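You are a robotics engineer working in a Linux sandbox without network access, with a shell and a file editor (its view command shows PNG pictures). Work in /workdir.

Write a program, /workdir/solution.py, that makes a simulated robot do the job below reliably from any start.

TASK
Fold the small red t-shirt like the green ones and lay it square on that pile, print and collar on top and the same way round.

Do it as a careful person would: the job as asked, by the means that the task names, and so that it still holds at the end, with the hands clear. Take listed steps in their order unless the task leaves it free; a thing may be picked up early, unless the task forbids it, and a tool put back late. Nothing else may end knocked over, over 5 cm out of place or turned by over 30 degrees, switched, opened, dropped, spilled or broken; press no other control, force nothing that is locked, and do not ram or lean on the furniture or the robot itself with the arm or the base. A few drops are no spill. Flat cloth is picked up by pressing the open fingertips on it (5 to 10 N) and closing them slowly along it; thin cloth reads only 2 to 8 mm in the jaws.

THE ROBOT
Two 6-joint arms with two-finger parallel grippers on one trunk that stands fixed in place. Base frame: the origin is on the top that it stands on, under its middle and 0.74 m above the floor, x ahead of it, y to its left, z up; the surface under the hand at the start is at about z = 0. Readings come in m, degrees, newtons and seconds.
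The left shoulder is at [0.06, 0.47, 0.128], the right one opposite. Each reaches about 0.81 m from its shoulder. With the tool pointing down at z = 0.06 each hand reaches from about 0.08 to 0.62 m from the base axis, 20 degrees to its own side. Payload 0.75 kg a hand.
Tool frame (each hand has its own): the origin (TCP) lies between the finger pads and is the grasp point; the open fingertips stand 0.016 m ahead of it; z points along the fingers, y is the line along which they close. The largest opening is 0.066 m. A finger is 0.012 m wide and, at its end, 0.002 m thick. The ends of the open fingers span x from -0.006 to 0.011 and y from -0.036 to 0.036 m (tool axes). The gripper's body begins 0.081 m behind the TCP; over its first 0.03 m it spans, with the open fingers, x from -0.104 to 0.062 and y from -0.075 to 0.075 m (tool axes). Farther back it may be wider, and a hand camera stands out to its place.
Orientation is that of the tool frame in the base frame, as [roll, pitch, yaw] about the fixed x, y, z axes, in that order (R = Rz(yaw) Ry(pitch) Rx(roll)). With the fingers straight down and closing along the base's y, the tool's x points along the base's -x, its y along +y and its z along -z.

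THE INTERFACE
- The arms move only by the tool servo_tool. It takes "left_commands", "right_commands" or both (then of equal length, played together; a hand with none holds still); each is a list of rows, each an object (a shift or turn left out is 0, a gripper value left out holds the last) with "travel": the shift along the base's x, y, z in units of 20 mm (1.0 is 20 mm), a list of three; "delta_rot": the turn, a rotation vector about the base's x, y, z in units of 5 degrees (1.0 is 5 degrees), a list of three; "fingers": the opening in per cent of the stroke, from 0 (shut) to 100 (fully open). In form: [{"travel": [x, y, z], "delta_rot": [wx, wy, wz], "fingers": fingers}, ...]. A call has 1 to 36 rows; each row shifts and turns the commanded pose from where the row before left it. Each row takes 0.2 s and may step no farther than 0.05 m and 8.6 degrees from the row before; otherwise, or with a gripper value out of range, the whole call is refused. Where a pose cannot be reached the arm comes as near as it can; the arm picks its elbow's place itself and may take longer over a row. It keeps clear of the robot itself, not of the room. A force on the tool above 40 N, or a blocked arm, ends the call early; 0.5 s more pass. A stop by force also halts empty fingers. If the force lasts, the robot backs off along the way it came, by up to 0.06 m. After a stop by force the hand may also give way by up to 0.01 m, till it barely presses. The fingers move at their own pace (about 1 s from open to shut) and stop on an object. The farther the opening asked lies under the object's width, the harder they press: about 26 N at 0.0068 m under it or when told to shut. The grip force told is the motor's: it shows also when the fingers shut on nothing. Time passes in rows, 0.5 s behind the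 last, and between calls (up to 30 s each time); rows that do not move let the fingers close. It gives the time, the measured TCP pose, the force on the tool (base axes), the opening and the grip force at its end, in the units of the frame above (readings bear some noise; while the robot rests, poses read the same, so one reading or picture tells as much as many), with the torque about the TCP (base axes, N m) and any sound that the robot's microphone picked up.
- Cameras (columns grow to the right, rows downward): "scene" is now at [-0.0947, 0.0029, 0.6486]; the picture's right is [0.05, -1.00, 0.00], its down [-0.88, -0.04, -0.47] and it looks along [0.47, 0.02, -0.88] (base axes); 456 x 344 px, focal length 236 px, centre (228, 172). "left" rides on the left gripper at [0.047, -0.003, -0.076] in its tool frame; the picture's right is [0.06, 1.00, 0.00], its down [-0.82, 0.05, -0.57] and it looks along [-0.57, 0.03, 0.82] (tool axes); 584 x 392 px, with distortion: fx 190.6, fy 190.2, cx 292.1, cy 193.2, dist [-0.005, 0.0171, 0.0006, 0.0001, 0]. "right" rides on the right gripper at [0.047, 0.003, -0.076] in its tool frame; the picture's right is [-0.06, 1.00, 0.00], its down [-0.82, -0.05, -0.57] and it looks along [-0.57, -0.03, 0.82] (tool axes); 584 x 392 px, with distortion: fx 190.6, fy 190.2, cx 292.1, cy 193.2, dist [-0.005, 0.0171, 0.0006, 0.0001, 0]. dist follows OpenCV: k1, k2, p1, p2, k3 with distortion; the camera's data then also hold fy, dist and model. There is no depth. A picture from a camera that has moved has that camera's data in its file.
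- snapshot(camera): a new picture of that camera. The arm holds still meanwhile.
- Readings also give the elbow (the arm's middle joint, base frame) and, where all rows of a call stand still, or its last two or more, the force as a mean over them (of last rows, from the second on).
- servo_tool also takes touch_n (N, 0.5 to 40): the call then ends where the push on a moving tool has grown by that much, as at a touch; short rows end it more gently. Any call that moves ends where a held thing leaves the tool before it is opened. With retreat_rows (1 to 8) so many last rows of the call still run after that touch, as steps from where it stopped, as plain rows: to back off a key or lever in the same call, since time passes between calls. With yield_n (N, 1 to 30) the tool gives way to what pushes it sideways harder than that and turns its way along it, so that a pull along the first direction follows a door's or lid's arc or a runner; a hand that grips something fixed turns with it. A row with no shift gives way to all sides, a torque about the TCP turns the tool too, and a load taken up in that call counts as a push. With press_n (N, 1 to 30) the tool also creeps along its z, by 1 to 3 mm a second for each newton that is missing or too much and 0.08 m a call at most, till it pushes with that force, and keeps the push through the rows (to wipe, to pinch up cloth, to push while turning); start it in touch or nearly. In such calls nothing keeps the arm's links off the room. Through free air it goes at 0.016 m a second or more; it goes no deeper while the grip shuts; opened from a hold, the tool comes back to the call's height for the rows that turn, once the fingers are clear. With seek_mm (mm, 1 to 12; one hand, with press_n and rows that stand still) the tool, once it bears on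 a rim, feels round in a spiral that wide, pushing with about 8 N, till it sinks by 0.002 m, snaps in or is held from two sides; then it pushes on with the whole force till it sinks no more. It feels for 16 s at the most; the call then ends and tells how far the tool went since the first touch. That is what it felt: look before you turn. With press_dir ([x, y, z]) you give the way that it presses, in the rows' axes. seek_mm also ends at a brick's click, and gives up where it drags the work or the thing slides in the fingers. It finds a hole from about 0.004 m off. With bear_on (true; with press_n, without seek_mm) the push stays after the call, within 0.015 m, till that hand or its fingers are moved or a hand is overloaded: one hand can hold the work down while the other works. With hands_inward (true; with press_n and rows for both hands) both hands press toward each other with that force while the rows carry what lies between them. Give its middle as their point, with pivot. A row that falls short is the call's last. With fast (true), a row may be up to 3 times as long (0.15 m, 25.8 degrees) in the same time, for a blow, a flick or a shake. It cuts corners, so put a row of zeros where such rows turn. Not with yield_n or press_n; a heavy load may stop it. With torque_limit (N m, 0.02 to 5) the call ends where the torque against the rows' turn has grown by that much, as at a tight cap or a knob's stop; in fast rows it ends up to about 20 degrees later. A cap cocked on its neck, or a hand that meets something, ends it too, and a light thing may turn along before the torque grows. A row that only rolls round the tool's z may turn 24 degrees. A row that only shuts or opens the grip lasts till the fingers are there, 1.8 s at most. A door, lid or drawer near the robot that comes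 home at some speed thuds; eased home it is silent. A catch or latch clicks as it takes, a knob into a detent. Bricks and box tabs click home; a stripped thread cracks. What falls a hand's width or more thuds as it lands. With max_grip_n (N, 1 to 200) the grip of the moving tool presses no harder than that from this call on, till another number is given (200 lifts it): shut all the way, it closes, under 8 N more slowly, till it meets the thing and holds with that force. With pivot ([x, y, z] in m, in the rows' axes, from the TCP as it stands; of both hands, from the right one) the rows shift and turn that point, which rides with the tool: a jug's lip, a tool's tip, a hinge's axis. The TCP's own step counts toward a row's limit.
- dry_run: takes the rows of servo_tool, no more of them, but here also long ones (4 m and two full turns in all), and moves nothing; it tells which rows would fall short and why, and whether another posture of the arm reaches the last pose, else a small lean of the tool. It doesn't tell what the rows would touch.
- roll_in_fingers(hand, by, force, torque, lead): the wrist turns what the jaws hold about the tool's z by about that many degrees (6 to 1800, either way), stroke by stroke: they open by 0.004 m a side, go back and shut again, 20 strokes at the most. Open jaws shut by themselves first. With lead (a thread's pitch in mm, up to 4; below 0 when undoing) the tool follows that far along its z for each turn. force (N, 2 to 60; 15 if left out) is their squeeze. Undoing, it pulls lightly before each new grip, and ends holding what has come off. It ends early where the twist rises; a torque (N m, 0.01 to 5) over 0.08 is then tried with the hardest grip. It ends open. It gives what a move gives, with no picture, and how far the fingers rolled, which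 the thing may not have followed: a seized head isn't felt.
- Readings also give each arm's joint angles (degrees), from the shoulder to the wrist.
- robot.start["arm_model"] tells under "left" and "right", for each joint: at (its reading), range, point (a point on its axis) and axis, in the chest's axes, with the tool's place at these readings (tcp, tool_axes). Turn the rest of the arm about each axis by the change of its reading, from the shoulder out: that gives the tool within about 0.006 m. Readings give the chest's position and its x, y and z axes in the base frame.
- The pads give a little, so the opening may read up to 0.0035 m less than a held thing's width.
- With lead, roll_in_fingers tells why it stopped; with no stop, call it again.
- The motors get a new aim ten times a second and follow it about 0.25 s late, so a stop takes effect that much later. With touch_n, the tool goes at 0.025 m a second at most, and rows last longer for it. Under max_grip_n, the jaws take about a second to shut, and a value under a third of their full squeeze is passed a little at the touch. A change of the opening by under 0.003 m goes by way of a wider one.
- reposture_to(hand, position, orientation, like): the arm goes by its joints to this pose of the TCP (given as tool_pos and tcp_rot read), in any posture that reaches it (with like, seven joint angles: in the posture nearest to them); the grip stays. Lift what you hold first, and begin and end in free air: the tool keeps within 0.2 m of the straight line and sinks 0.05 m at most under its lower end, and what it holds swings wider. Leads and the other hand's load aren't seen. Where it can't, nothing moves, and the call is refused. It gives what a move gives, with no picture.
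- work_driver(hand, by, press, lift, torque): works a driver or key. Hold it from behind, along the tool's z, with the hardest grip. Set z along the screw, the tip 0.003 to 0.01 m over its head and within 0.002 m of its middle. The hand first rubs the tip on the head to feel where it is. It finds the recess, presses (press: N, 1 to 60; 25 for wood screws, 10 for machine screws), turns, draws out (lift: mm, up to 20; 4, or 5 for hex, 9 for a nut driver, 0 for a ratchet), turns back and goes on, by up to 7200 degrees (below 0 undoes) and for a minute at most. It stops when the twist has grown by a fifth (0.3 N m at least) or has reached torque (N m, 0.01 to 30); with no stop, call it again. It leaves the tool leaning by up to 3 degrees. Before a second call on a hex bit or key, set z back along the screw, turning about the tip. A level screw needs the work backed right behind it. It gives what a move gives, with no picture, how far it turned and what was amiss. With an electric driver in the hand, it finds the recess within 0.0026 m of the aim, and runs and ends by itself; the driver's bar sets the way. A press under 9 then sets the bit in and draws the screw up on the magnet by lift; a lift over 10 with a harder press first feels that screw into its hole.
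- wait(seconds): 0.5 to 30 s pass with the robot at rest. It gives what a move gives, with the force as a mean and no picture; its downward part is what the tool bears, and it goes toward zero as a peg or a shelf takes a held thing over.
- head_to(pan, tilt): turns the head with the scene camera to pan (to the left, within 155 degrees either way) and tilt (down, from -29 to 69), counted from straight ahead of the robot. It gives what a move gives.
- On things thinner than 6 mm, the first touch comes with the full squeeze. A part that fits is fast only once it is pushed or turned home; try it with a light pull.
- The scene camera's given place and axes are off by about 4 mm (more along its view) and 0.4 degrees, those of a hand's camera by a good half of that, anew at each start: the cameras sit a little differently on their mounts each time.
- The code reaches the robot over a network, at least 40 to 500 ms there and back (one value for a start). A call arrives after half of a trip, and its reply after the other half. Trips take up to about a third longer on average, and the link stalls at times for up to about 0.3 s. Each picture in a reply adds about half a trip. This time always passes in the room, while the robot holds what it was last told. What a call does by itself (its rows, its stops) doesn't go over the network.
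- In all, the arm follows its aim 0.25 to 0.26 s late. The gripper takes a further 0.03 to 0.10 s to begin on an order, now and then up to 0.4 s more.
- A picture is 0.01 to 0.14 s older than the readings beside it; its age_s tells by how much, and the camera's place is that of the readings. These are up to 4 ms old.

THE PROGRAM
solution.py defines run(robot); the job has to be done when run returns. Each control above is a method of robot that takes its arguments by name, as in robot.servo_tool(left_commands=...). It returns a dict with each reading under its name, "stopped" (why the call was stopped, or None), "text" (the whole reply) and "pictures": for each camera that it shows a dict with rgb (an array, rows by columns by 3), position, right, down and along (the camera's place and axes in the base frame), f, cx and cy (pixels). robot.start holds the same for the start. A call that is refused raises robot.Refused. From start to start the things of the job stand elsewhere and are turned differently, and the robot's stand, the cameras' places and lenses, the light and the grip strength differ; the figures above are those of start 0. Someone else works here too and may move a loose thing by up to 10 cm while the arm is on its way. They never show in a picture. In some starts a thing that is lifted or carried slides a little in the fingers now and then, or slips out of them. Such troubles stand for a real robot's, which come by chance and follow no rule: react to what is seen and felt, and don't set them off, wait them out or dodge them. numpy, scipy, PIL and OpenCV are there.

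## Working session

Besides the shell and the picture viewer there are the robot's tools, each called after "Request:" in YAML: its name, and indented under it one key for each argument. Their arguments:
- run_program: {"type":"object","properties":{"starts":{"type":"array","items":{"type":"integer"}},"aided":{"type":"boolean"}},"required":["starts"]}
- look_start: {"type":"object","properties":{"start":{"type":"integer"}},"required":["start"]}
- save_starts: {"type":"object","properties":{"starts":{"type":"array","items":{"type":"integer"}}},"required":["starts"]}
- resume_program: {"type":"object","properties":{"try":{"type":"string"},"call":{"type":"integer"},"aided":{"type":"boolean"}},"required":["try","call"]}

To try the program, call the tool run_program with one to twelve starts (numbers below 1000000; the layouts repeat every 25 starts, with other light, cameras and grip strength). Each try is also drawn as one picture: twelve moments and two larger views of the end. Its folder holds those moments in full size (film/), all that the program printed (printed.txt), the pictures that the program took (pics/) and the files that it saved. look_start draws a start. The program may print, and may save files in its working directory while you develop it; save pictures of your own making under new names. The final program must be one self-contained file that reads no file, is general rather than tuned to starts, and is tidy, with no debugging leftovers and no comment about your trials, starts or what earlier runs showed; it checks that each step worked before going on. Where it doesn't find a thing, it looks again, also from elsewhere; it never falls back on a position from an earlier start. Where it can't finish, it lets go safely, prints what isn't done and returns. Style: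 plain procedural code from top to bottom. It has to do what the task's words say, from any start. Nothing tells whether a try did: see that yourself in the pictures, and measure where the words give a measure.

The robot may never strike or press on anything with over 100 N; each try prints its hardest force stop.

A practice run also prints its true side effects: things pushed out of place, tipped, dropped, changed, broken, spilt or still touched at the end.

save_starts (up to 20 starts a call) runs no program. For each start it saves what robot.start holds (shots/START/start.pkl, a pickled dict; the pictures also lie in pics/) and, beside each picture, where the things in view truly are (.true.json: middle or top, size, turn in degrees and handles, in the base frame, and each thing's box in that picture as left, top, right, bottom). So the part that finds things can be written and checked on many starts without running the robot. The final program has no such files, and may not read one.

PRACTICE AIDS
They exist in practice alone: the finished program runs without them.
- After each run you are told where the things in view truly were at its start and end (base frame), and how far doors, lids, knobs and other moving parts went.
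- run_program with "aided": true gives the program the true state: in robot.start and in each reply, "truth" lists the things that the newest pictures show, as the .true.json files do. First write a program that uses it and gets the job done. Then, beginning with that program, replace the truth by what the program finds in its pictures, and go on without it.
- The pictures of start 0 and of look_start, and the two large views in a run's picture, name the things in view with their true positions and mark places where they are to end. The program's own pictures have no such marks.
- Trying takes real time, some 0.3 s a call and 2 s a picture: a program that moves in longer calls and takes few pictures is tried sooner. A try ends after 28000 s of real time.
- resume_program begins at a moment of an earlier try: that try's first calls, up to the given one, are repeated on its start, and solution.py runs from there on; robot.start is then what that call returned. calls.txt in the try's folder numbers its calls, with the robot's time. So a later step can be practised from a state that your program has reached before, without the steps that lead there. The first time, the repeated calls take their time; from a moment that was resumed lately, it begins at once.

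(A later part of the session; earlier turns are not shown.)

View /workdir/pics/m_fz053.png

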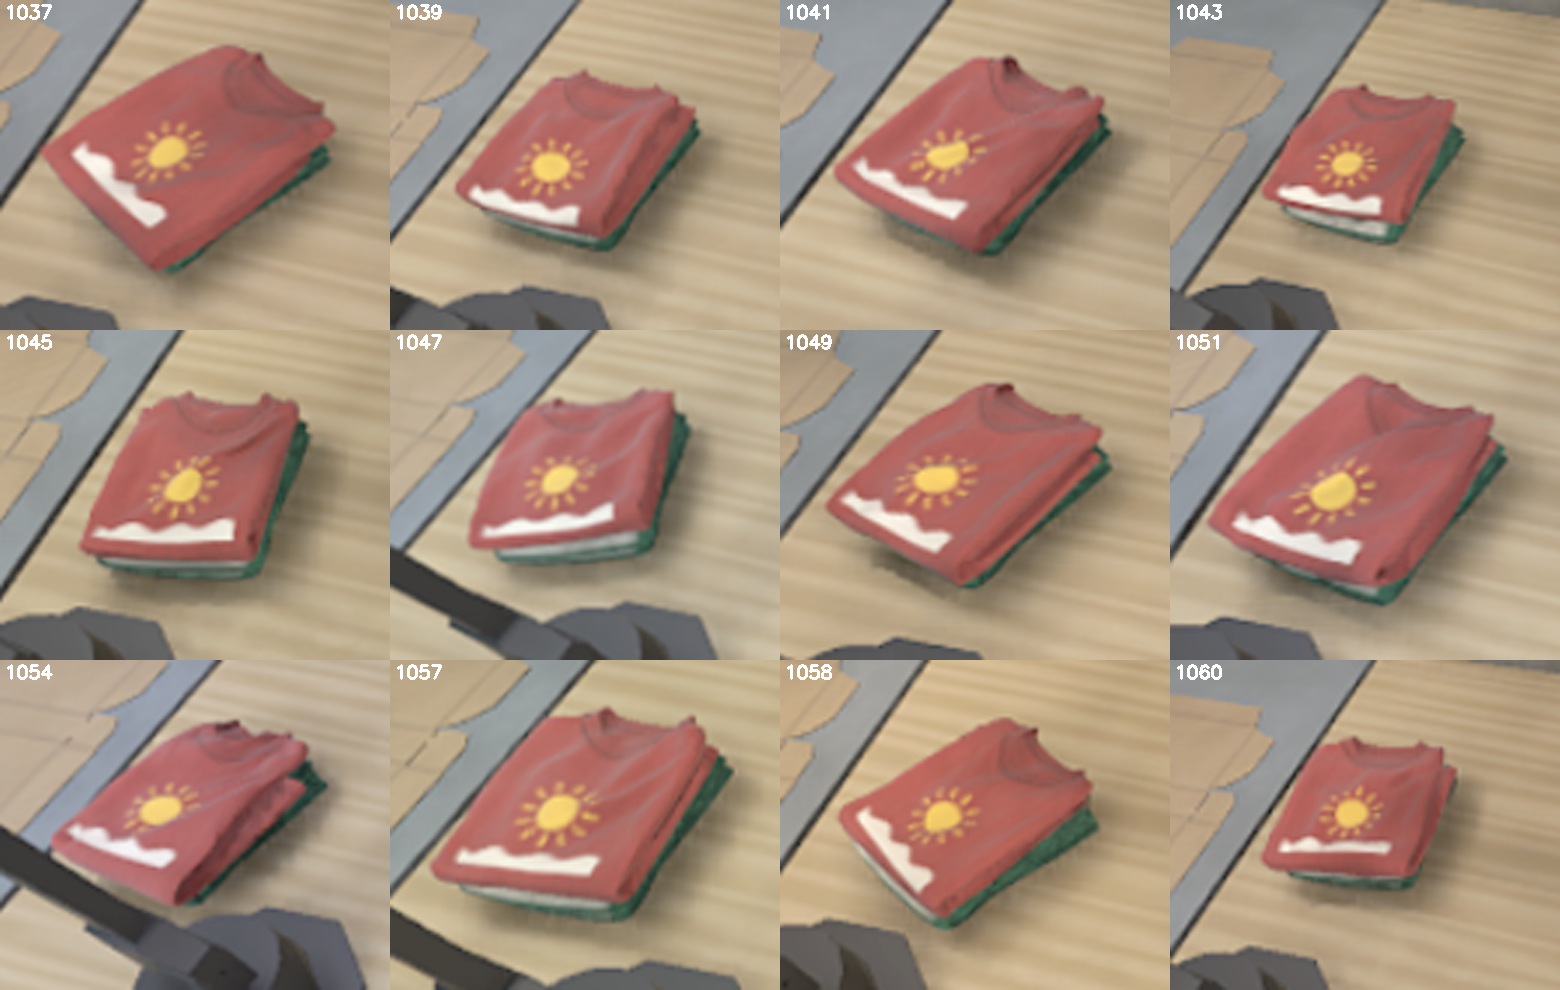

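View /workdir/pics/m_uw053.png

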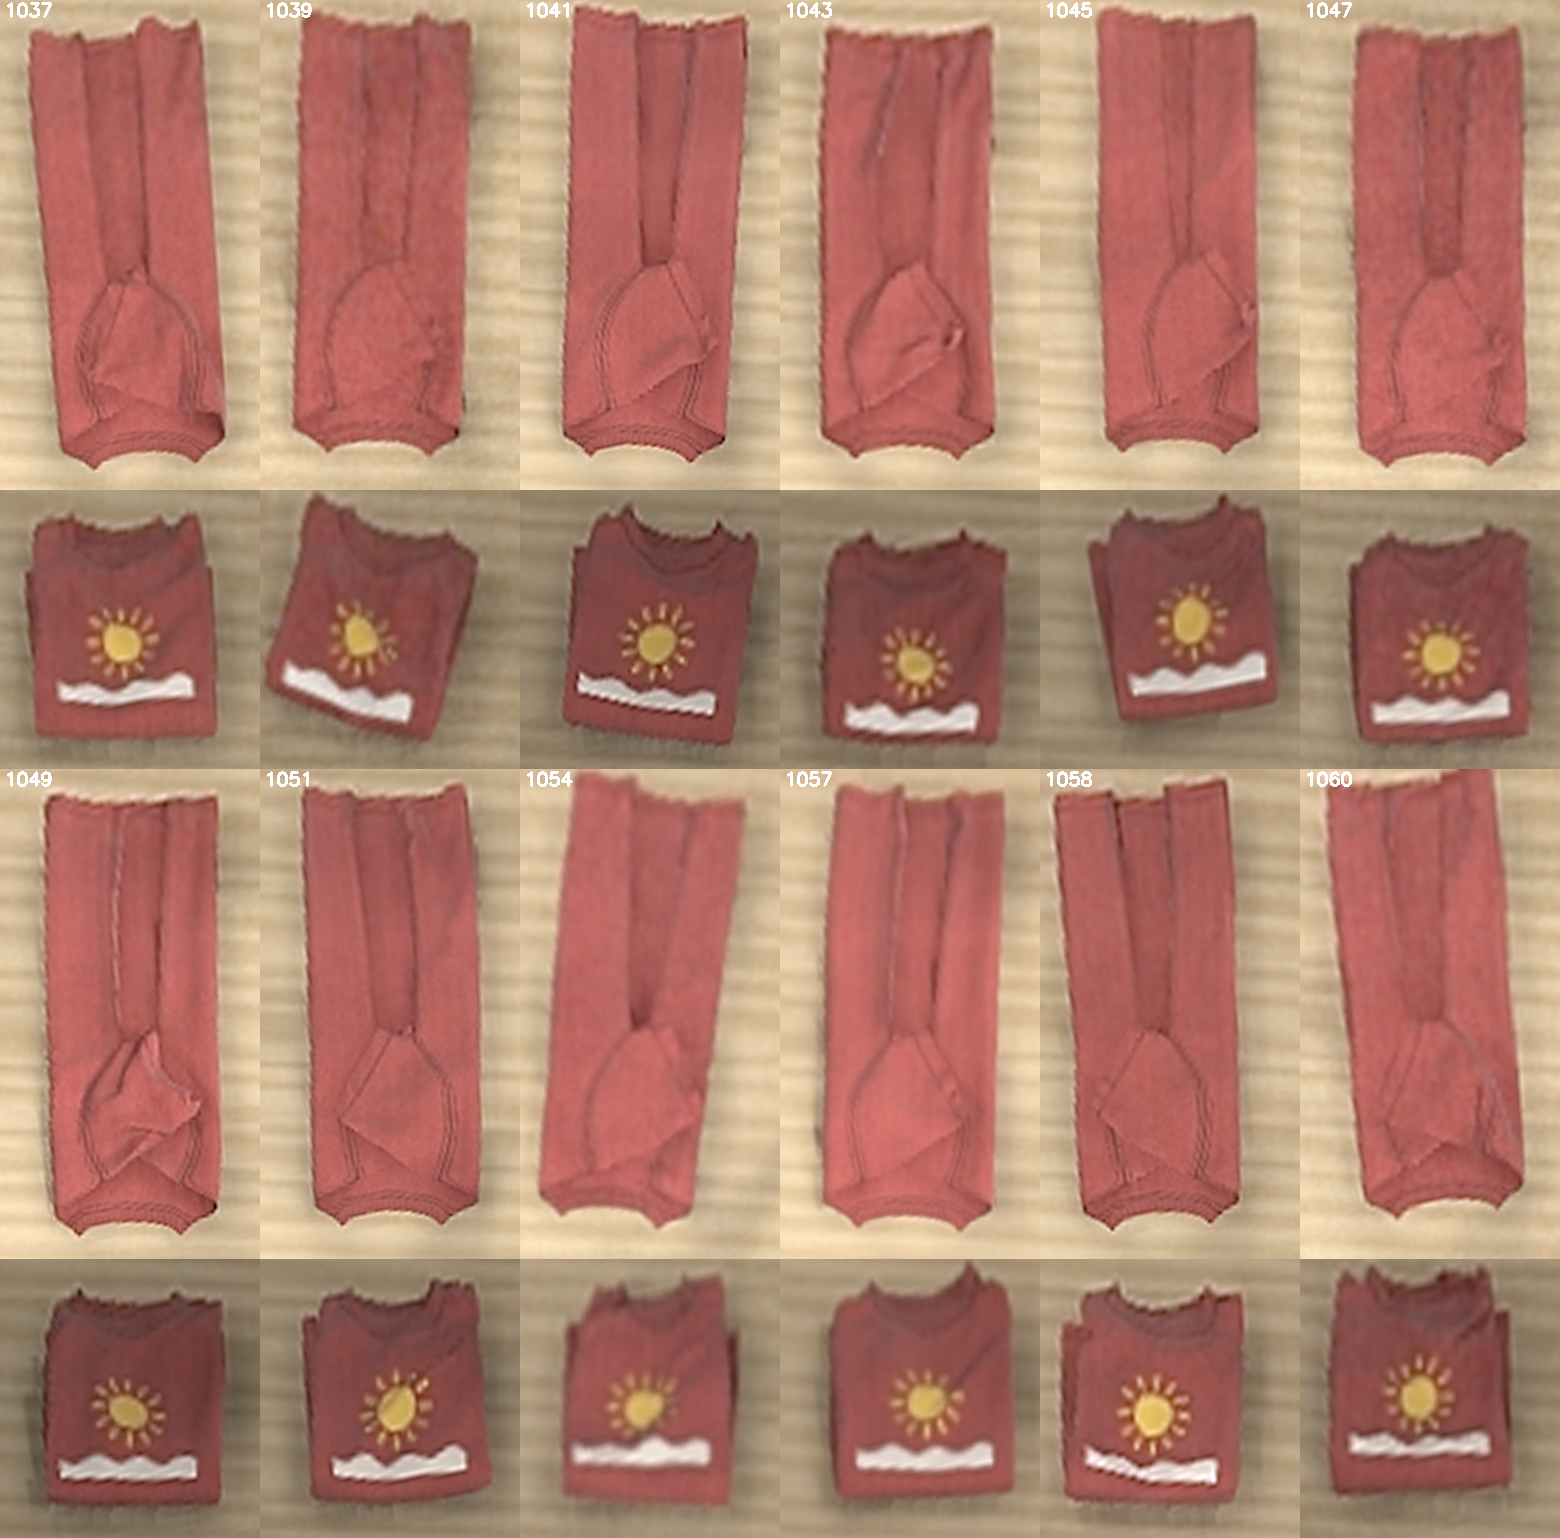

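```bash
cd /workdir && cat dev/final_053.py dev/insp.py > solution.py && for s in 1054 1057 1060 1043; do tail -n 2 runs/053_start$s/calls.txt | cut -c1-200; done; cat dev/insp.py; cat iw.py
```

```text
138 214.6 s reposture_to
139 214.8 s snapshot
136 191.7 s reposture_to
137 191.8 s snapshot
130 187.1 s reposture_to
131 187.2 s snapshot
124 165.7 s reposture_to
125 165.8 s snapshot


def run(robot):
    import pickle
    state["reading"] = robot.wait(seconds=0.5)
    state["shoulder"] = {hand: np.array([0.06, side * 0.47, 0.128]) for hand, side in SIDE.items()}
    if "arm_model" in robot.start:
        state["shoulder"] = {hand: np.add(state["reading"]["chest position"], robot.start["arm_model"][hand]["point"][1]) for hand in SIDE}
    state.update({hand: measured(hand) for hand in SIDE})
    pack = find_folded(robot, heading(0), PILE_TOP)
    c, f = pack["middle"], pack["along"]
    rec = []
    for aside in (0.12, -0.12, 0):
        tip = at_height(c, 0.30) + 0.005 * f + aside * pack["across"]
        goal = (tip, within_reach("left", tip, leaned(pointing_down(f), f, -9)))
        move(robot, {"left": route("left", state["left"], goal, 0.066)[3::4]})
        r = robot.snapshot(camera="left")
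        rec.append((len(rec), "left", r["pictures"]["left"], {a: b for a, b in state["reading"].items() if a != "pictures"}, r.get("truth")))
    pickle.dump(rec, open("rec.pkl", "wb"))
# iw.py dirs: the three inspection pictures, rectified from above, with the box of the last
import sys,pickle,cv2,numpy as np
rows=[]; W=500; S=0.35
for d in sys.argv[1:]:
    ims=[]
    for r in pickle.load(open(d+'/rec.pkl','rb')):
        p=r[2]; K=np.array([p['cx'],p['cy']]); M=np.array([p['right'],p['down'],p['along']]); o=np.array(p['position'])
        f=p['rgb'].astype(np.float32); sc=(f[...,0]-2*f[...,1]+np.minimum(f[...,1],f[...,2]))/(f[...,0]+15)
        n,l,st,_=cv2.connectedComponentsWithStats(cv2.morphologyEx((sc>0.25).astype(np.uint8),cv2.MORPH_OPEN,np.ones((3,3)))); m=np.argwhere(l==1+st[1:,4].argmax())[:,::-1]
        ray=np.c_[(m-K)/p['f'],np.ones(len(m))]@M; q=o+ray*(0.056-o[2])/ray[:,2:]; c=np.percentile(q,[1,99],axis=0).mean(0)
        gc=np.array([*M[0][:2],0]); gc/=np.linalg.norm(gc); gc*=np.sign(gc[1]); ga=np.cross(gc,[0,0,1])
        t=np.linspace(S/2,-S/2,W); P=(c+t[:,None,None]*ga+t[None,:,None]*gc-o)@M.T
        uv=(P[...,:2]/P[...,2:]*p['f']+K).astype(np.float32); i=cv2.remap(p['rgb'],uv,None,cv2.INTER_CUBIC)[:,:,::-1]
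        mk=cv2.morphologyEx((cv2.remap(sc,uv,None,cv2.INTER_LINEAR)>0.22).astype(np.uint8),cv2.MORPH_OPEN,np.ones((5,5)))
        ct=max(cv2.findContours(mk,0,1)[0],key=cv2.contourArea); b=cv2.minAreaRect(ct); w,h=sorted(np.array(b[1])*S/W*1000)
        i=np.clip(i*(190/np.percentile(i[...,2],75)),0,255).astype(np.uint8).copy()
        if r[0]==2: cv2.polylines(i,[cv2.boxPoints(b).astype(np.int32)],True,(255,255,255),1); print(d,'box %d x %d fill %.2f'%(w,h,cv2.contourArea(ct)/np.prod(b[1])))
        cv2.putText(i,d.split('start')[1],(5,16),0,0.5,(255,0,0),1); ims.append(i)
    rows.append(np.hstack([ims[0],ims[2],ims[1]]))
cv2.imwrite('pics/m.png',np.vstack(rows))
```

Request:
resume_program:
  try: "053_start1060"
  call: 131
  aided: true

```text
start 1060: the program ran to its end; ended at 194 s after 8 calls; force stops 0; side effects: none; picture: runs/054_start1060/film.png
truly, at the start (base frame, m): small red t-shirt middle [0.341, -0.033, 0.002], its own corners (two of the hem, then the upper outer ends) [[0.148, -0.243, 0.002], [0.08, 0.083, 0.002], [0.402, 0.238, 0.003], [0.505, -0.256, 0.003]], the middle of its top edge [0.539, 0.009, 0.002], 100% lying open; folded green t-shirt middle [0.371, 0.443, 0.031], turned -82.0 degrees; folded green t-shirt middle [0.382, 0.453, 0.01], turned -85.0 degrees
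truly, at the end (base frame, m): small red t-shirt middle [0.355, 0.443, 0.053], its own corners (two of the hem, then the upper outer ends) [[0.424, 0.475, 0.05], [0.437, 0.401, 0.051], [0.374, 0.503, 0.051], [0.388, 0.433, 0.059]], the middle of its top edge [0.477, 0.459, 0.043], 29% lying open; folded green t-shirt middle [0.371, 0.443, 0.031], turned -82.0 degrees; folded green t-shirt middle [0.382, 0.453, 0.01], turned -85.0 degrees; blue work shorts middle [0.325, -0.528, 0.027], its own corners (two of the hem, then the upper outer ends) [[0.363, -0.485, 0.002], [0.236, -0.49, 0.001], [0.296, -0.487, 0.013], [0.325, -0.439, 0.001]], the middle of its top edge [0.184, -0.504, 0.034], 24% lying open; brown sample box right back ear middle [0.351, 0.679, 0.002], turned to 0.0 degrees (shut 90.0, open 0.0); brown sample box right lid wing middle [0.448, 0.69, 0.002], turned to 0.0 degrees (shut 90.0, open 0.0); brown sample box right side middle [0.253, 0.679, 0.002], turned to 0.0 degrees (shut 90.0, open 0.0)
truly, parts that move: brown sample box right back ear turns from 90 (shut) to 0 (open) degrees: 0 at the start, 0 to 0 on the way, 0 at the end; brown sample box right lid wing turns from 90 (shut) to 0 (open) degrees: 0 at the start, 0 to 0 on the way, 0 at the end; brown sample box right side turns from 90 (shut) to 0 (open) degrees: 0 at the start, 0 to 0 on the way, 0 at the end; brown sample box lid flap turns from 90 (shut) to 0 (open) degrees: 0 at the start, 0 to 0 on the way, 0 at the end; brown sample box lid turns from 90 (shut) to 0 (open) degrees: 0 at the start, 0 to 0 on the way, 0 at the end; brown sample box right front ear turns from 90 (shut) to 0 (open) degrees: -0 at the start, -0 to -0 on the way, -0 at the end; brown sample box back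 wall turns from 90 (shut) to 0 (open) degrees: -0 at the start, -0 to -0 on the way, -0 at the end; brown sample box front wall turns from 90 (shut) to 0 (open) degrees: -0 at the start, -0 to -0 on the way, -0 at the end
```

```bash
cd /workdir && cp dev/final_053.py solution.py && python3 iw.py runs/054_start1060
```

```text
runs/054_start1060 box 195 x 233 fill 0.90
```

View /workdir/pics/m.png

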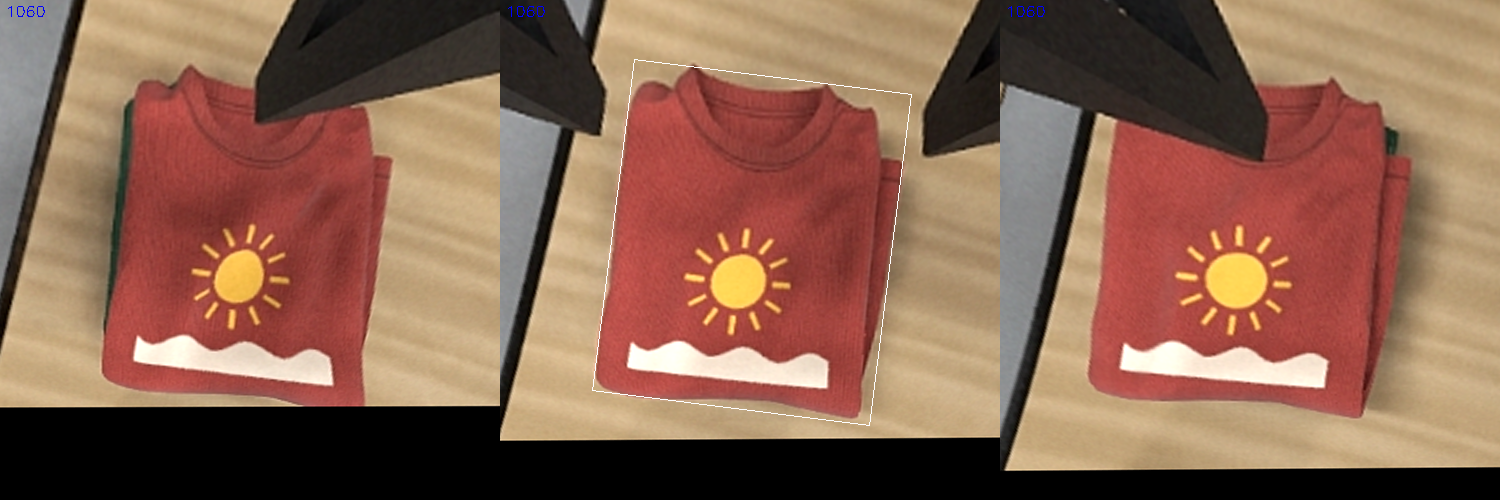

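```bash
cd /workdir && ls runs/053_start1054/pics | grep png | tr '\n' ' '; cat runs/053_start1054/printed.txt; cat runs/053_start1054/calls.txt | awk '{printf "%s:%s ", $1, $4}'; echo; sed -n 1,480p solution.py
```

```text
000_left.png 000_right.png 000_scene.png 006_scene.png 007_scene.png 009_scene.png 018_scene.png 020_scene.png 021_left.png 022_right.png 028_scene.png 030_scene.png 032_scene.png 038_scene.png 040_scene.png 049_scene.png 051_scene.png 052_left.png 053_right.png 058_scene.png 060_scene.png 062_scene.png 069_scene.png 070_scene.png 072_scene.png 083_scene.png 085_scene.png 086_left.png 087_right.png 098_scene.png 106_scene.png 107_scene.png 108_scene.png 109_scene.png 110_scene.png 112_scene.png 120_scene.png 121_scene.png 122_scene.png 124_scene.png 125_left.png 135_scene.png 138_scene.png 140_scene.png 142_scene.png 144_scene.png 146_scene.png 148_scene.png 154_scene.png The shirt lies folded on the pile.
1:servo_tool 2:reposture_to 3:reposture_to 4:head_to 5:snapshot 6:snapshot 7:servo_tool 8:snapshot 9:servo_tool 10:servo_tool 11:servo_tool 12:servo_tool 13:reposture_to 14:reposture_to 15:snapshot 16:servo_tool 17:snapshot 18:snapshot 19:snapshot 20:servo_tool 21:servo_tool 22:servo_tool 23:servo_tool 24:snapshot 25:servo_tool 26:snapshot 27:servo_tool 28:snapshot 29:servo_tool 30:servo_tool 31:reposture_to 32:reposture_to 33:snapshot 34:servo_tool 35:snapshot 36:servo_tool 37:servo_tool 38:servo_tool 39:servo_tool 40:reposture_to 41:reposture_to 42:snapshot 43:servo_tool 44:snapshot 45:snapshot 46:snapshot 47:servo_tool 48:servo_tool 49:servo_tool 50:snapshot 51:servo_tool 52:snapshot 53:servo_tool 54:snapshot 55:servo_tool 56:servo_tool 57:servo_tool 58:reposture_to 59:reposture_to 60:snapshot 61:snapshot 62:servo_tool 63:snapshot 64:servo_tool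 65:servo_tool 66:servo_tool 67:servo_tool 68:servo_tool 69:servo_tool 70:reposture_to 71:reposture_to 72:snapshot 73:servo_tool 74:snapshot 75:snapshot 76:snapshot 77:servo_tool 78:servo_tool 79:servo_tool 80:servo_tool 81:servo_tool 82:servo_tool 83:servo_tool 84:servo_tool 85:servo_tool 86:snapshot 87:servo_tool 88:servo_tool 89:servo_tool 90:servo_tool 91:reposture_to 92:reposture_to 93:snapshot 94:snapshot 95:snapshot 96:snapshot 97:snapshot 98:servo_tool 99:snapshot 100:servo_tool 101:servo_tool 102:servo_tool 103:servo_tool 104:reposture_to 105:reposture_to 106:snapshot 107:snapshot 108:snapshot 109:servo_tool 110:snapshot 111:snapshot 112:servo_tool 113:servo_tool 114:servo_tool 115:servo_tool 116:servo_tool 117:servo_tool 118:servo_tool 119:servo_tool 120:snapshot 121:servo_tool 122:servo_tool 123:snapshot 124:servo_tool 125:snapshot 126:servo_tool 127:snapshot 128:servo_tool 129:snapshot 130:servo_tool 131:snapshot 132:servo_tool 133:snapshot 134:servo_tool 135:servo_tool 136:servo_tool 137:reposture_to 138:reposture_to 139:snapshot 
"""Fold the red t-shirt like the green ones and lay it on their pile.

The spread shirt is turned sideways, its sides are folded in and its collar is folded over onto its hem. The
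folded shirt is then slid up to the pile, drawn onto it by one corner and squared up.

Lengths are in metres, forces in newtons, leans of the tool in degrees and all other angles in radians.
"""
import cv2
import numpy as np
from scipy.ndimage import map_coordinates
from scipy.optimize import least_squares
from scipy.spatial.transform import Rotation

SIDE = {"left": 1, "right": -1}
HAND = {1: "left", -1: "right"}
UP = np.array([0.0, 0.0, 1.0])

STROKE = 0.066                 # the fingers' largest opening
TIP = 0.016                    # the fingertips stand this far ahead of the TCP
WRIST = 0.216                  # from the fingertips back to the wrist's middle
ARM = 0.606                    # from the shoulder to the wrist, stretched out

PINCH_FORCE = 9                # push on the cloth while the fingers close
CLOTH = 0.0016                 # the least opening of fingers that have a hold of cloth
RETRY_LEANS = (0, 3, -2, 5, 1)  # added to the fingers' lean at each attempt of a pinch
RESERVE = 0.023                # a sleeve's fold is first aimed this far short, and then finished by sight
SPREAD = 0.007                 # the shirt widens by about this much as it is folded in half
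PILE_TOP = 0.042               # height of the pile of two folded shirts
TOW_BEARING = np.radians(143.5)  # from a folded shirt's collar round to its corner at the left end of the fold
NEAT = 0.025                   # how far size and edges may differ from the pile's

WOOD = np.array([1.16, 1.0, 0.77])  # red, green and blue of the table in neutral light
CELL = 0.002                   # cell size of the top view of the table
MAP = np.stack(np.broadcast_arrays(*np.ogrid[0:0.85:CELL, -0.6:0.95:CELL], 0.0), axis=-1)

state = {}                     # the last readings, the last look at the scene and each hand's commanded pose


# ---------------------------------------------------------------- geometry

def unit(vector):
    return vector / max(np.linalg.norm(vector), 1e-9)


def at_height(point, z):
    return np.array([point[0], point[1], z])


def heading(angle):
    return np.array([np.cos(angle), np.sin(angle), 0.0])


def bearing(vector):
    return np.arctan2(vector[1], vector[0])


def angle_between(first, second):
    return np.arctan2(np.cross(first, second)[2], first @ second)


def yawed(angle):
    return Rotation.from_rotvec(angle * UP)


def steps(count):
    return np.linspace(0, 1, count + 1)[1:]


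def shifted(points, pivot, shift):
    """Points after a slide over the table; `shift` is x, y and a turn about the pivot."""
    return pivot + at_height(shift, 0) + yawed(shift[2]).apply(points - pivot)


def pointing_down(facing):
    """Fingers down, closing across `facing`, with the hand's camera looking along it."""
    return Rotation.from_matrix(np.column_stack([-facing, np.cross(UP, facing), -UP]))


def leaned(turn, toward, degrees):
    """Swing the fingertips toward a level direction."""
    return Rotation.from_rotvec(np.cross(toward, UP) * np.radians(degrees)) * turn


def outward_of(hand, point):
    return unit(at_height(point - state["shoulder"][hand], 0))


def reachable(hand, tip, turn):
    """Whether the arm takes this pose with both its elbow and its wrist well short of straight."""
    fingers = turn.apply(UP)
    arm = tip - WRIST * fingers - state["shoulder"][hand]
    stretch = np.linalg.norm(arm)
    if not 0.17 < stretch < ARM - 0.02:
        return False
    forearm_slope = np.arccos(stretch / ARM) - np.arcsin(arm[2] / stretch)
    return fingers @ (np.sin(forearm_slope) * unit(at_height(arm, 0)) + np.cos(forearm_slope) * UP) < -0.2


def within_reach(hand, tip, turn, toward=None):
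    """Lean the tool, along its arm's direction unless told another, as little as the arm needs."""
    if toward is None:
        toward = outward_of(hand, tip)
    for degrees in sorted(range(-60, 61), key=abs):
        if reachable(hand, tip, leaned(turn, toward, degrees)):
            return leaned(turn, toward, degrees)
    raise RuntimeError("the shirt is out of reach")


def wrist_roll(hand, tip, turn):
    """The tool's turn about the vertical, counted from the arm's own direction, and its lean."""
    lean = Rotation.align_vectors([turn.apply(UP)], [-UP])[0]
    return angle_between(outward_of(hand, tip), (lean.inv() * turn).apply([-1, 0, 0])), lean.as_rotvec()


def route(hand, start, goal, width):
    """Waypoints along a straight line that turn the wrist the way round that it can go."""
    roll_a, lean_a = wrist_roll(hand, *start[:2])
    roll_b, lean_b = wrist_roll(hand, *goal[:2])
    path = []
    for t in steps(8):
        tip = start[0] + t * (goal[0] - start[0])
        facing = yawed(roll_a + t * (roll_b - roll_a)).apply(outward_of(hand, tip))
        turn = Rotation.from_rotvec(lean_a + t * (lean_b - lean_a)) * pointing_down(facing)
        path.append((tip, within_reach(hand, tip, turn), width))
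    return path


# ---------------------------------------------------------------- moving

def measured(hand):
    """Fingertip position and tool orientation, as the motors read them."""
    turn = Rotation.from_euler("xyz", state["reading"][hand + "_tcp_rot"], degrees=True)
    return np.array(state["reading"][hand + "_tool_pos"]) + TIP * turn.apply(UP), turn


def opening(hand):
    return state["reading"][hand + "_width"]


def move(robot, paths, step=0.045, rest=0, **options):
    """Take the hands together through their lists of (fingertip, orientation, opening). Tells if they arrived."""
    rows = {hand: [] for hand in paths}
    for goals in zip(*paths.values()):
        shifts, spins = {}, {}
        for hand, (tip, turn, _) in zip(paths, goals):
            last_tip, last_turn = state[hand]
            shifts[hand] = tip - last_tip - TIP * (turn.apply(UP) - last_turn.apply(UP))
            spins[hand] = (turn * last_turn.inv()).as_rotvec(degrees=True)
            state[hand] = (tip, turn)
        count = 1 + int(max(max(np.linalg.norm(shifts[hand]) / step, np.linalg.norm(spins[hand]) / 8.4)
                            for hand in paths))
        for hand, (_, _, width) in zip(paths, goals):
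            row = {"travel": (shifts[hand] / count / 0.02).tolist(), "delta_rot": (spins[hand] / count / 5).tolist()}
            if width is not None:
                row["fingers"] = float(np.clip(100 * width / STROKE, 0, 100))
            rows[hand] += [row] * count
    for hand in paths:
        rows[hand] += [{}] * rest
    for first in range(0, max(map(len, rows.values())), 36):
        commands = {hand + "_commands": rows[hand][first:first + 36] for hand in paths}
        state["reading"] = robot.servo_tool(**commands, **options)
        if state["reading"]["stopped"]:
            break
    if state["reading"]["stopped"] or any(np.linalg.norm(measured(hand)[0] - state[hand][0]) > 0.04 for hand in paths):
        state.update({hand: measured(hand) for hand in paths})
        return False
    return True


def park(robot):
    """Raise the hands and take them to the sides, out of the scene camera's way, with the elbows up."""
    paths = {}
    for hand, side in SIDE.items():
        tip, turn = state[hand]
        above = at_height(tip, max(tip[2], 0.13))
        aside = np.array([0.38, side * 0.42, 0.30])
        paths[hand] = [(above, within_reach(hand, above, turn), None)]
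        paths[hand] += route(hand, paths[hand][0], (aside, pointing_down(heading(0))), None)
    move(robot, paths)
    for hand in SIDE:
        tip, turn, _ = paths[hand][-1]
        try:
            state["reading"] = robot.reposture_to(hand=hand, position=(tip - TIP * turn.apply(UP)).tolist(),
                                                  orientation=turn.as_euler("xyz", degrees=True).tolist(),
                                                  like=[10, 0, 0, 80, 0, 105, 10])
            state[hand] = measured(hand) if state["reading"]["stopped"] else (tip, turn)
        except robot.Refused:
            print("The", hand, "arm keeps its posture.")


def travel(robot, goals, widths):
    """Take the hands through free air to poses over the cloth."""
    paths = {}
    for hand, (tip, turn) in goals.items():
        paths[hand] = route(hand, state[hand], (at_height(tip, max(tip[2], 0.13)), turn), widths[hand])
        paths[hand].append((tip, within_reach(hand, tip, turn), None))
    return move(robot, paths)


def bear_down(robot, hands, force):
    """Command the hands lower till each presses with about this force. The farther out, the softer the arm."""
    for _ in range(12):
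        paths = {}
        for hand in hands:
            tip, turn = state[hand]
            missing = force - state["reading"][hand + "_contact_force"][2]
            softness = np.sum((tip - state["shoulder"][hand])[:2] ** 2) / 330
            if missing > 0.25 * force:
                paths[hand] = [(tip - np.clip(missing * softness, 0.001, 0.005) * UP, turn, None)]
        if not paths:
            return
        move(robot, paths)


def press(robot, goals, force):
    """Set the fingertips down on the cloth and press."""
    paths = {}
    for hand, (tip, turn) in goals.items():
        lowest = np.abs(turn.as_matrix()[2, :2]) @ (0.008, opening(hand) / 2 + 0.002)
        paths[hand] = [(tip + (lowest + gap) * UP, turn, None) for gap in (0.02, 0.001)]
    move(robot, paths, step=0.015)
    bear_down(robot, goals, force)


def let_go(robot, hands, width=0.03):
    """Open about the lower finger, then draw the fingers out along themselves."""
    paths = {}
    for hand in hands:
        tip, turn = state[hand]
        raised = tip + abs(turn.apply([0, 1, 0])[2]) * width / 2 * UP
        paths[hand] = [(tip + t * (raised - tip), turn, t * width) for t in (0.4, 0.8, 1, 1)]
        for back in (0.015, 0.035, 0.06):
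            point = raised - back * turn.apply(UP)
            paths[hand].append((point, within_reach(hand, point, turn), None))
    move(robot, paths)


def set_down(robot, hand):
    """Lower the hand till it touches what lies under it, and let go."""
    tip, turn = state[hand]
    if tip[2] > 0.03:
        move(robot, {hand: [(at_height(tip, 0.02), turn, None)]}, step=0.005, touch_n=6)
    let_go(robot, [hand])


# ---------------------------------------------------------------- seeing

def take_picture(robot, camera):
    """A new picture, with its colour cast taken out by the wood of the table."""
    picture = robot.snapshot(camera=camera)["pictures"][camera]
    rgb = picture["rgb"].astype(np.float32)
    smooth = cv2.blur(rgb, (5, 5))
    r, g, b = cv2.split(smooth)
    wood = smooth[(r > 1.25 * b) & (r < 1.5 * g) & (g > 60)]
    if len(wood) > 2000:
        rgb *= WOOD / np.median(wood / wood[:, 1:2], axis=0)
    return dict(picture, rgb=rgb)


def redness(picture):
    """Above zero where the picture shows red cloth."""
    r, g, b = cv2.split(cv2.GaussianBlur(picture["rgb"], (0, 0), 0.6))
    return (r - 2 * g + np.minimum(b, g)) / (r + 15) - 0.2


def greenness(picture):
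    """Above zero where the picture shows green cloth."""
    r, g, b = cv2.split(cv2.GaussianBlur(picture["rgb"], (0, 0), 0.6))
    return (g - np.maximum(r, 1.08 * b)) / (g + 15) - 0.01


def woodiness(picture):
    """Above zero where the picture shows the bare table."""
    r, g, b = cv2.split(cv2.GaussianBlur(picture["rgb"], (0, 0), 0.8))
    warm = (r > 1.15 * b) & (r > g) & (redness(picture) < 0)
    bright = g > 0.5 * np.percentile(np.append(g[warm], 100), 80)
    return (warm & bright & (np.abs(b / (r + 1) * WOOD[0] / WOOD[2] - 1) < 0.27)).astype(np.float32) - 0.5


def cleaned(mask, size):
    return cv2.morphologyEx(mask.astype(np.uint8), cv2.MORPH_OPEN, np.ones((size, size)))


def bridged(mask, size):
    return cv2.morphologyEx(mask, cv2.MORPH_CLOSE, np.ones((size, size)))


def widened(mask, size):
    return cv2.dilate(mask, np.ones((size, size)))


def pixels_of(picture, points):
    """Where points of the base frame show in a picture of the scene camera."""
    offset = points - picture["position"]
    depth = np.maximum(offset @ picture["along"], 1e-3)
    return np.stack([picture["cx"] + picture["f"] * (offset @ picture["right"]) / depth,
                     picture["cy"] + picture["f"] * (offset @ picture["down"]) / depth], axis=-1)


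def rays_of(picture, pixels):
    lens = np.array([[picture["f"], 0, picture["cx"]], [0, picture.get("fy", picture["f"]), picture["cy"]], [0, 0, 1]])
    flat = cv2.undistortPoints(np.array(pixels, float).reshape(-1, 1, 2), lens,
                               np.array(picture.get("dist", np.zeros(5)), float))[:, 0]
    return flat[:, :1] * picture["right"] + flat[:, 1:] * picture["down"] + picture["along"]


def on_plane(eye, rays, height):
    return eye + rays * (height - eye[2]) / np.minimum(rays[:, 2:], -0.1)


def from_above(picture, score, height):
    """Where a score of the scene picture is positive, drawn on the level plane at that height."""
    pixels = pixels_of(picture, MAP + height * UP).astype(np.float32)
    return (cv2.remap(score, pixels, None, cv2.INTER_LINEAR, borderValue=-1) > 0).astype(np.uint8)


def largest_blot(mask):
    contours = cv2.findContours(cleaned(mask, 3), cv2.RETR_EXTERNAL, cv2.CHAIN_APPROX_NONE)[0]
    return max(contours, key=cv2.contourArea, default=None)


def patch_of(mask, height):
    """The largest blot of a top view: its middle, its outline and a map of distances to that outline."""
    contour = largest_blot(mask)
    if contour is None or cv2.contourArea(contour) * CELL ** 2 < 0.012:
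        return None
    mask = cv2.drawContours(np.zeros_like(mask), [contour], 0, 1, -1)
    outside = cv2.distanceTransform(1 - mask, cv2.DIST_L2, 5)
    inside = cv2.distanceTransform(mask, cv2.DIST_L2, 5)
    distance = cv2.GaussianBlur(np.where(mask, 0.5 - inside, outside - 0.5) * CELL, (0, 0), 1.2)
    return {"middle": MAP[mask > 0].mean(axis=0), "outline": MAP[contour[:, 0, 1], contour[:, 0, 0]],
            "distance": distance, "height": height}


def distance_to(patch, points):
    """Distance from a patch's outline: below zero inside it."""
    cells = (points - MAP[0, 0])[:, :2].T / CELL
    return map_coordinates(patch["distance"], cells, order=1, mode="nearest", output=float)


def edge_along(patch, start, direction):
    """Where a line from a point inside a patch leaves it."""
    line = start + np.outer(np.arange(0, 0.5, 0.001), direction)
    inside = np.flatnonzero(distance_to(patch, line) < 0)
    if len(inside) == 0:
        raise RuntimeError("the shirt does not lie as expected")
    return at_height(line[inside[-1]], patch["height"])


def footprint(picture, score, bottom, top):
    """The plan of a folded shirt with its print: what its silhouettes at its bottom and its top have in common."""
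    common = np.ones(MAP.shape[:2], np.uint8)
    for height in (bottom, top):
        contour = largest_blot(bridged(cleaned(from_above(picture, score, height), 3), 23))
        if contour is None:
            return None
        common &= cv2.fillConvexPoly(np.zeros_like(common), cv2.convexHull(contour), 1)
    return patch_of(common, (bottom + top) / 2)


def rectangle(patch, roughly):
    """A patch with the middle, axes and size of a folded shirt whose collar lies roughly in the given direction."""
    rim = patch["outline"] - patch["middle"]
    angles = bearing(roughly) + np.radians(np.arange(-45, 45))
    angle = min(angles, key=lambda a: np.ptp(rim @ heading(a)) * np.ptp(rim @ heading(a + np.pi / 2)))
    for _ in range(2):
        u, v = rim @ heading(angle), rim @ heading(angle + np.pi / 2)
        sides = [(np.abs(u) < 0.33 * np.ptp(u)) & (sign * v > 0) for sign in (1, -1)]
        angle += np.mean([np.polyfit(u[side], v[side], 1)[0] for side in sides])
    along, across = heading(angle), heading(angle + np.pi / 2)
    left, right = (np.mean(rim[side] @ across) for side in sides)
    low, high = np.percentile(rim @ along, [4, 99.5])
    return dict(patch, middle=patch["middle"] + (low + high) / 2 * along + (left + right) / 2 * across,
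                along=along, across=across, length=high - low + CELL, width=left - right + CELL)


def print_on(picture, score, patch, height):
    """The middle of the print on a folded shirt, or None if no print shows."""
    printed = from_above(picture, -score, height) & (patch["distance"] < -0.008)
    return MAP[printed > 0].mean(axis=0) if printed.sum() >= 50 else None


def green_pile(picture):
    """The pile's rectangle; its collar is at the end away from the print."""
    score = greenness(picture)
    patch = footprint(picture, score, 0.2 * PILE_TOP, 0.85 * PILE_TOP)
    printed = patch and print_on(picture, score, patch, PILE_TOP)
    if printed is None:
        return None
    silhouette = from_above(picture, score, patch["height"]) & (patch["distance"] < 0.04)
    return dict(rectangle(patch, patch["middle"] - printed), silhouette=silhouette)


def follow_pile(picture, pile):
    """Bring the pile's place up to date, though most of it may be hidden. Tells if it has been moved."""
    green = from_above(picture, greenness(picture), pile["height"])
    nearby = np.linalg.norm(MAP - pile["middle"], axis=-1) < 0.26
    if np.sum(nearby & (cleaned(green, 7) > widened(pile["silhouette"], 9))) < 300:
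        return False
    evidence = green - from_above(picture, woodiness(picture), pile["height"]).astype(np.float32)
    fit = cv2.matchTemplate(np.pad(evidence, 60), pile["silhouette"].astype(np.float32), cv2.TM_CCORR)
    cells = np.subtract(np.unravel_index(fit.argmax(), fit.shape), 60)
    pile["middle"] = pile["middle"] + at_height(CELL * cells, 0)
    pile["silhouette"] = np.roll(pile["silhouette"], cells, (0, 1))
    return True


def folded_shirt(picture, roughly, base):
    """The rectangle of the folded red shirt, taken to lie on a surface of the given height."""
    patch = footprint(picture, redness(picture), base + 0.004, base + 0.016)
    return patch and dict(rectangle(patch, roughly), base=base)


def spread_shirt(patch):
    """A patch with the axes, hem and length of the spread shirt, found from its mirror symmetry."""
    middle = patch["middle"]
    rim = patch["outline"] - middle

    def asymmetry(angle):
        across = np.cross(UP, heading(angle))
        return np.abs(distance_to(patch, middle + rim - 2 * np.outer(rim @ across, across))).mean()

    along = heading(min(np.radians(np.arange(-90, 90, 0.5)), key=asymmetry))
    across = np.cross(UP, along)
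    if rim[np.argmax(np.abs(rim @ across))] @ along < 0:
        along, across = -along, -across
    u, v = rim @ along, rim @ across
    hem = np.median(u[(u < 0) & (np.abs(v) < 0.5 * v.max())]) - CELL / 2
    return dict(patch, hem=middle + hem * along, along=along, across=across, length=u.max() - hem, span=np.ptp(v))


def search(robot, what, finder):
    """Look for a thing with the hands out of the way, turning the head till all of it shows."""
    if any(state[hand][0][2] < 0.27 for hand in SIDE):
        park(robot)
    for pan, tilt in ((12, 55), (-15, 55), (38, 50), (5, 40), (12, 68)):
        if np.abs(np.subtract(state["reading"]["head pan, tilt"], (pan, tilt))).max() > 2:
            state["reading"] = robot.head_to(pan=pan, tilt=tilt)
        state["scene"] = picture = take_picture(robot, "scene")
        found = finder(picture)
        if found is not None:
            pixels = pixels_of(picture, found["outline"] + found["height"] * UP)
            if (pixels > 6).all() and (pixels < np.array(picture["rgb"].shape[1::-1]) - 7).all():
                return found
    raise RuntimeError(what + " is not in view")


def find_shirt(robot, height):
    return search(robot, "the red shirt",
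                  lambda picture: patch_of(from_above(picture, redness(picture), height), height))


def find_folded(robot, roughly, base):
    return search(robot, "the red shirt", lambda picture: folded_shirt(picture, roughly, base))


def find_pile(robot):
    return search(robot, "the green pile", green_pile)


def shirt_has_moved(robot):
    """Whether the shirt shows where it did not at the last search. Other red things do not count."""
    before, now = (cleaned(redness(picture) > 0, 3) for picture in (state["scene"], take_picture(robot, "scene")))
    blots = cv2.connectedComponents(widened(before | now, 5))[1]
    shirt = blots == np.bincount(blots[before > 0]).argmax()
    return np.sum(shirt & (now > widened(before, 5))) > 0.03 * before[shirt].sum()


def room_around(picture):
    """A map of distances to whatever is neither bare table nor the red shirt."""
    r, g, b = cv2.split(cv2.GaussianBlur(picture["rgb"], (0, 0), 0.8))
    free = bridged(from_above(picture, np.minimum(r - 1.15 * b, r - g), 0), 9)
    return {"distance": CELL * cv2.distanceTransform(free, cv2.DIST_L2, 5)}


def rim_rays(picture):
    """Sight lines to the places where red cloth borders on the bare table."""
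    score = redness(picture)
    red = cleaned(score > 0, 3)
    other = cleaned((woodiness(picture) < 0) & (red == 0), 2)
```

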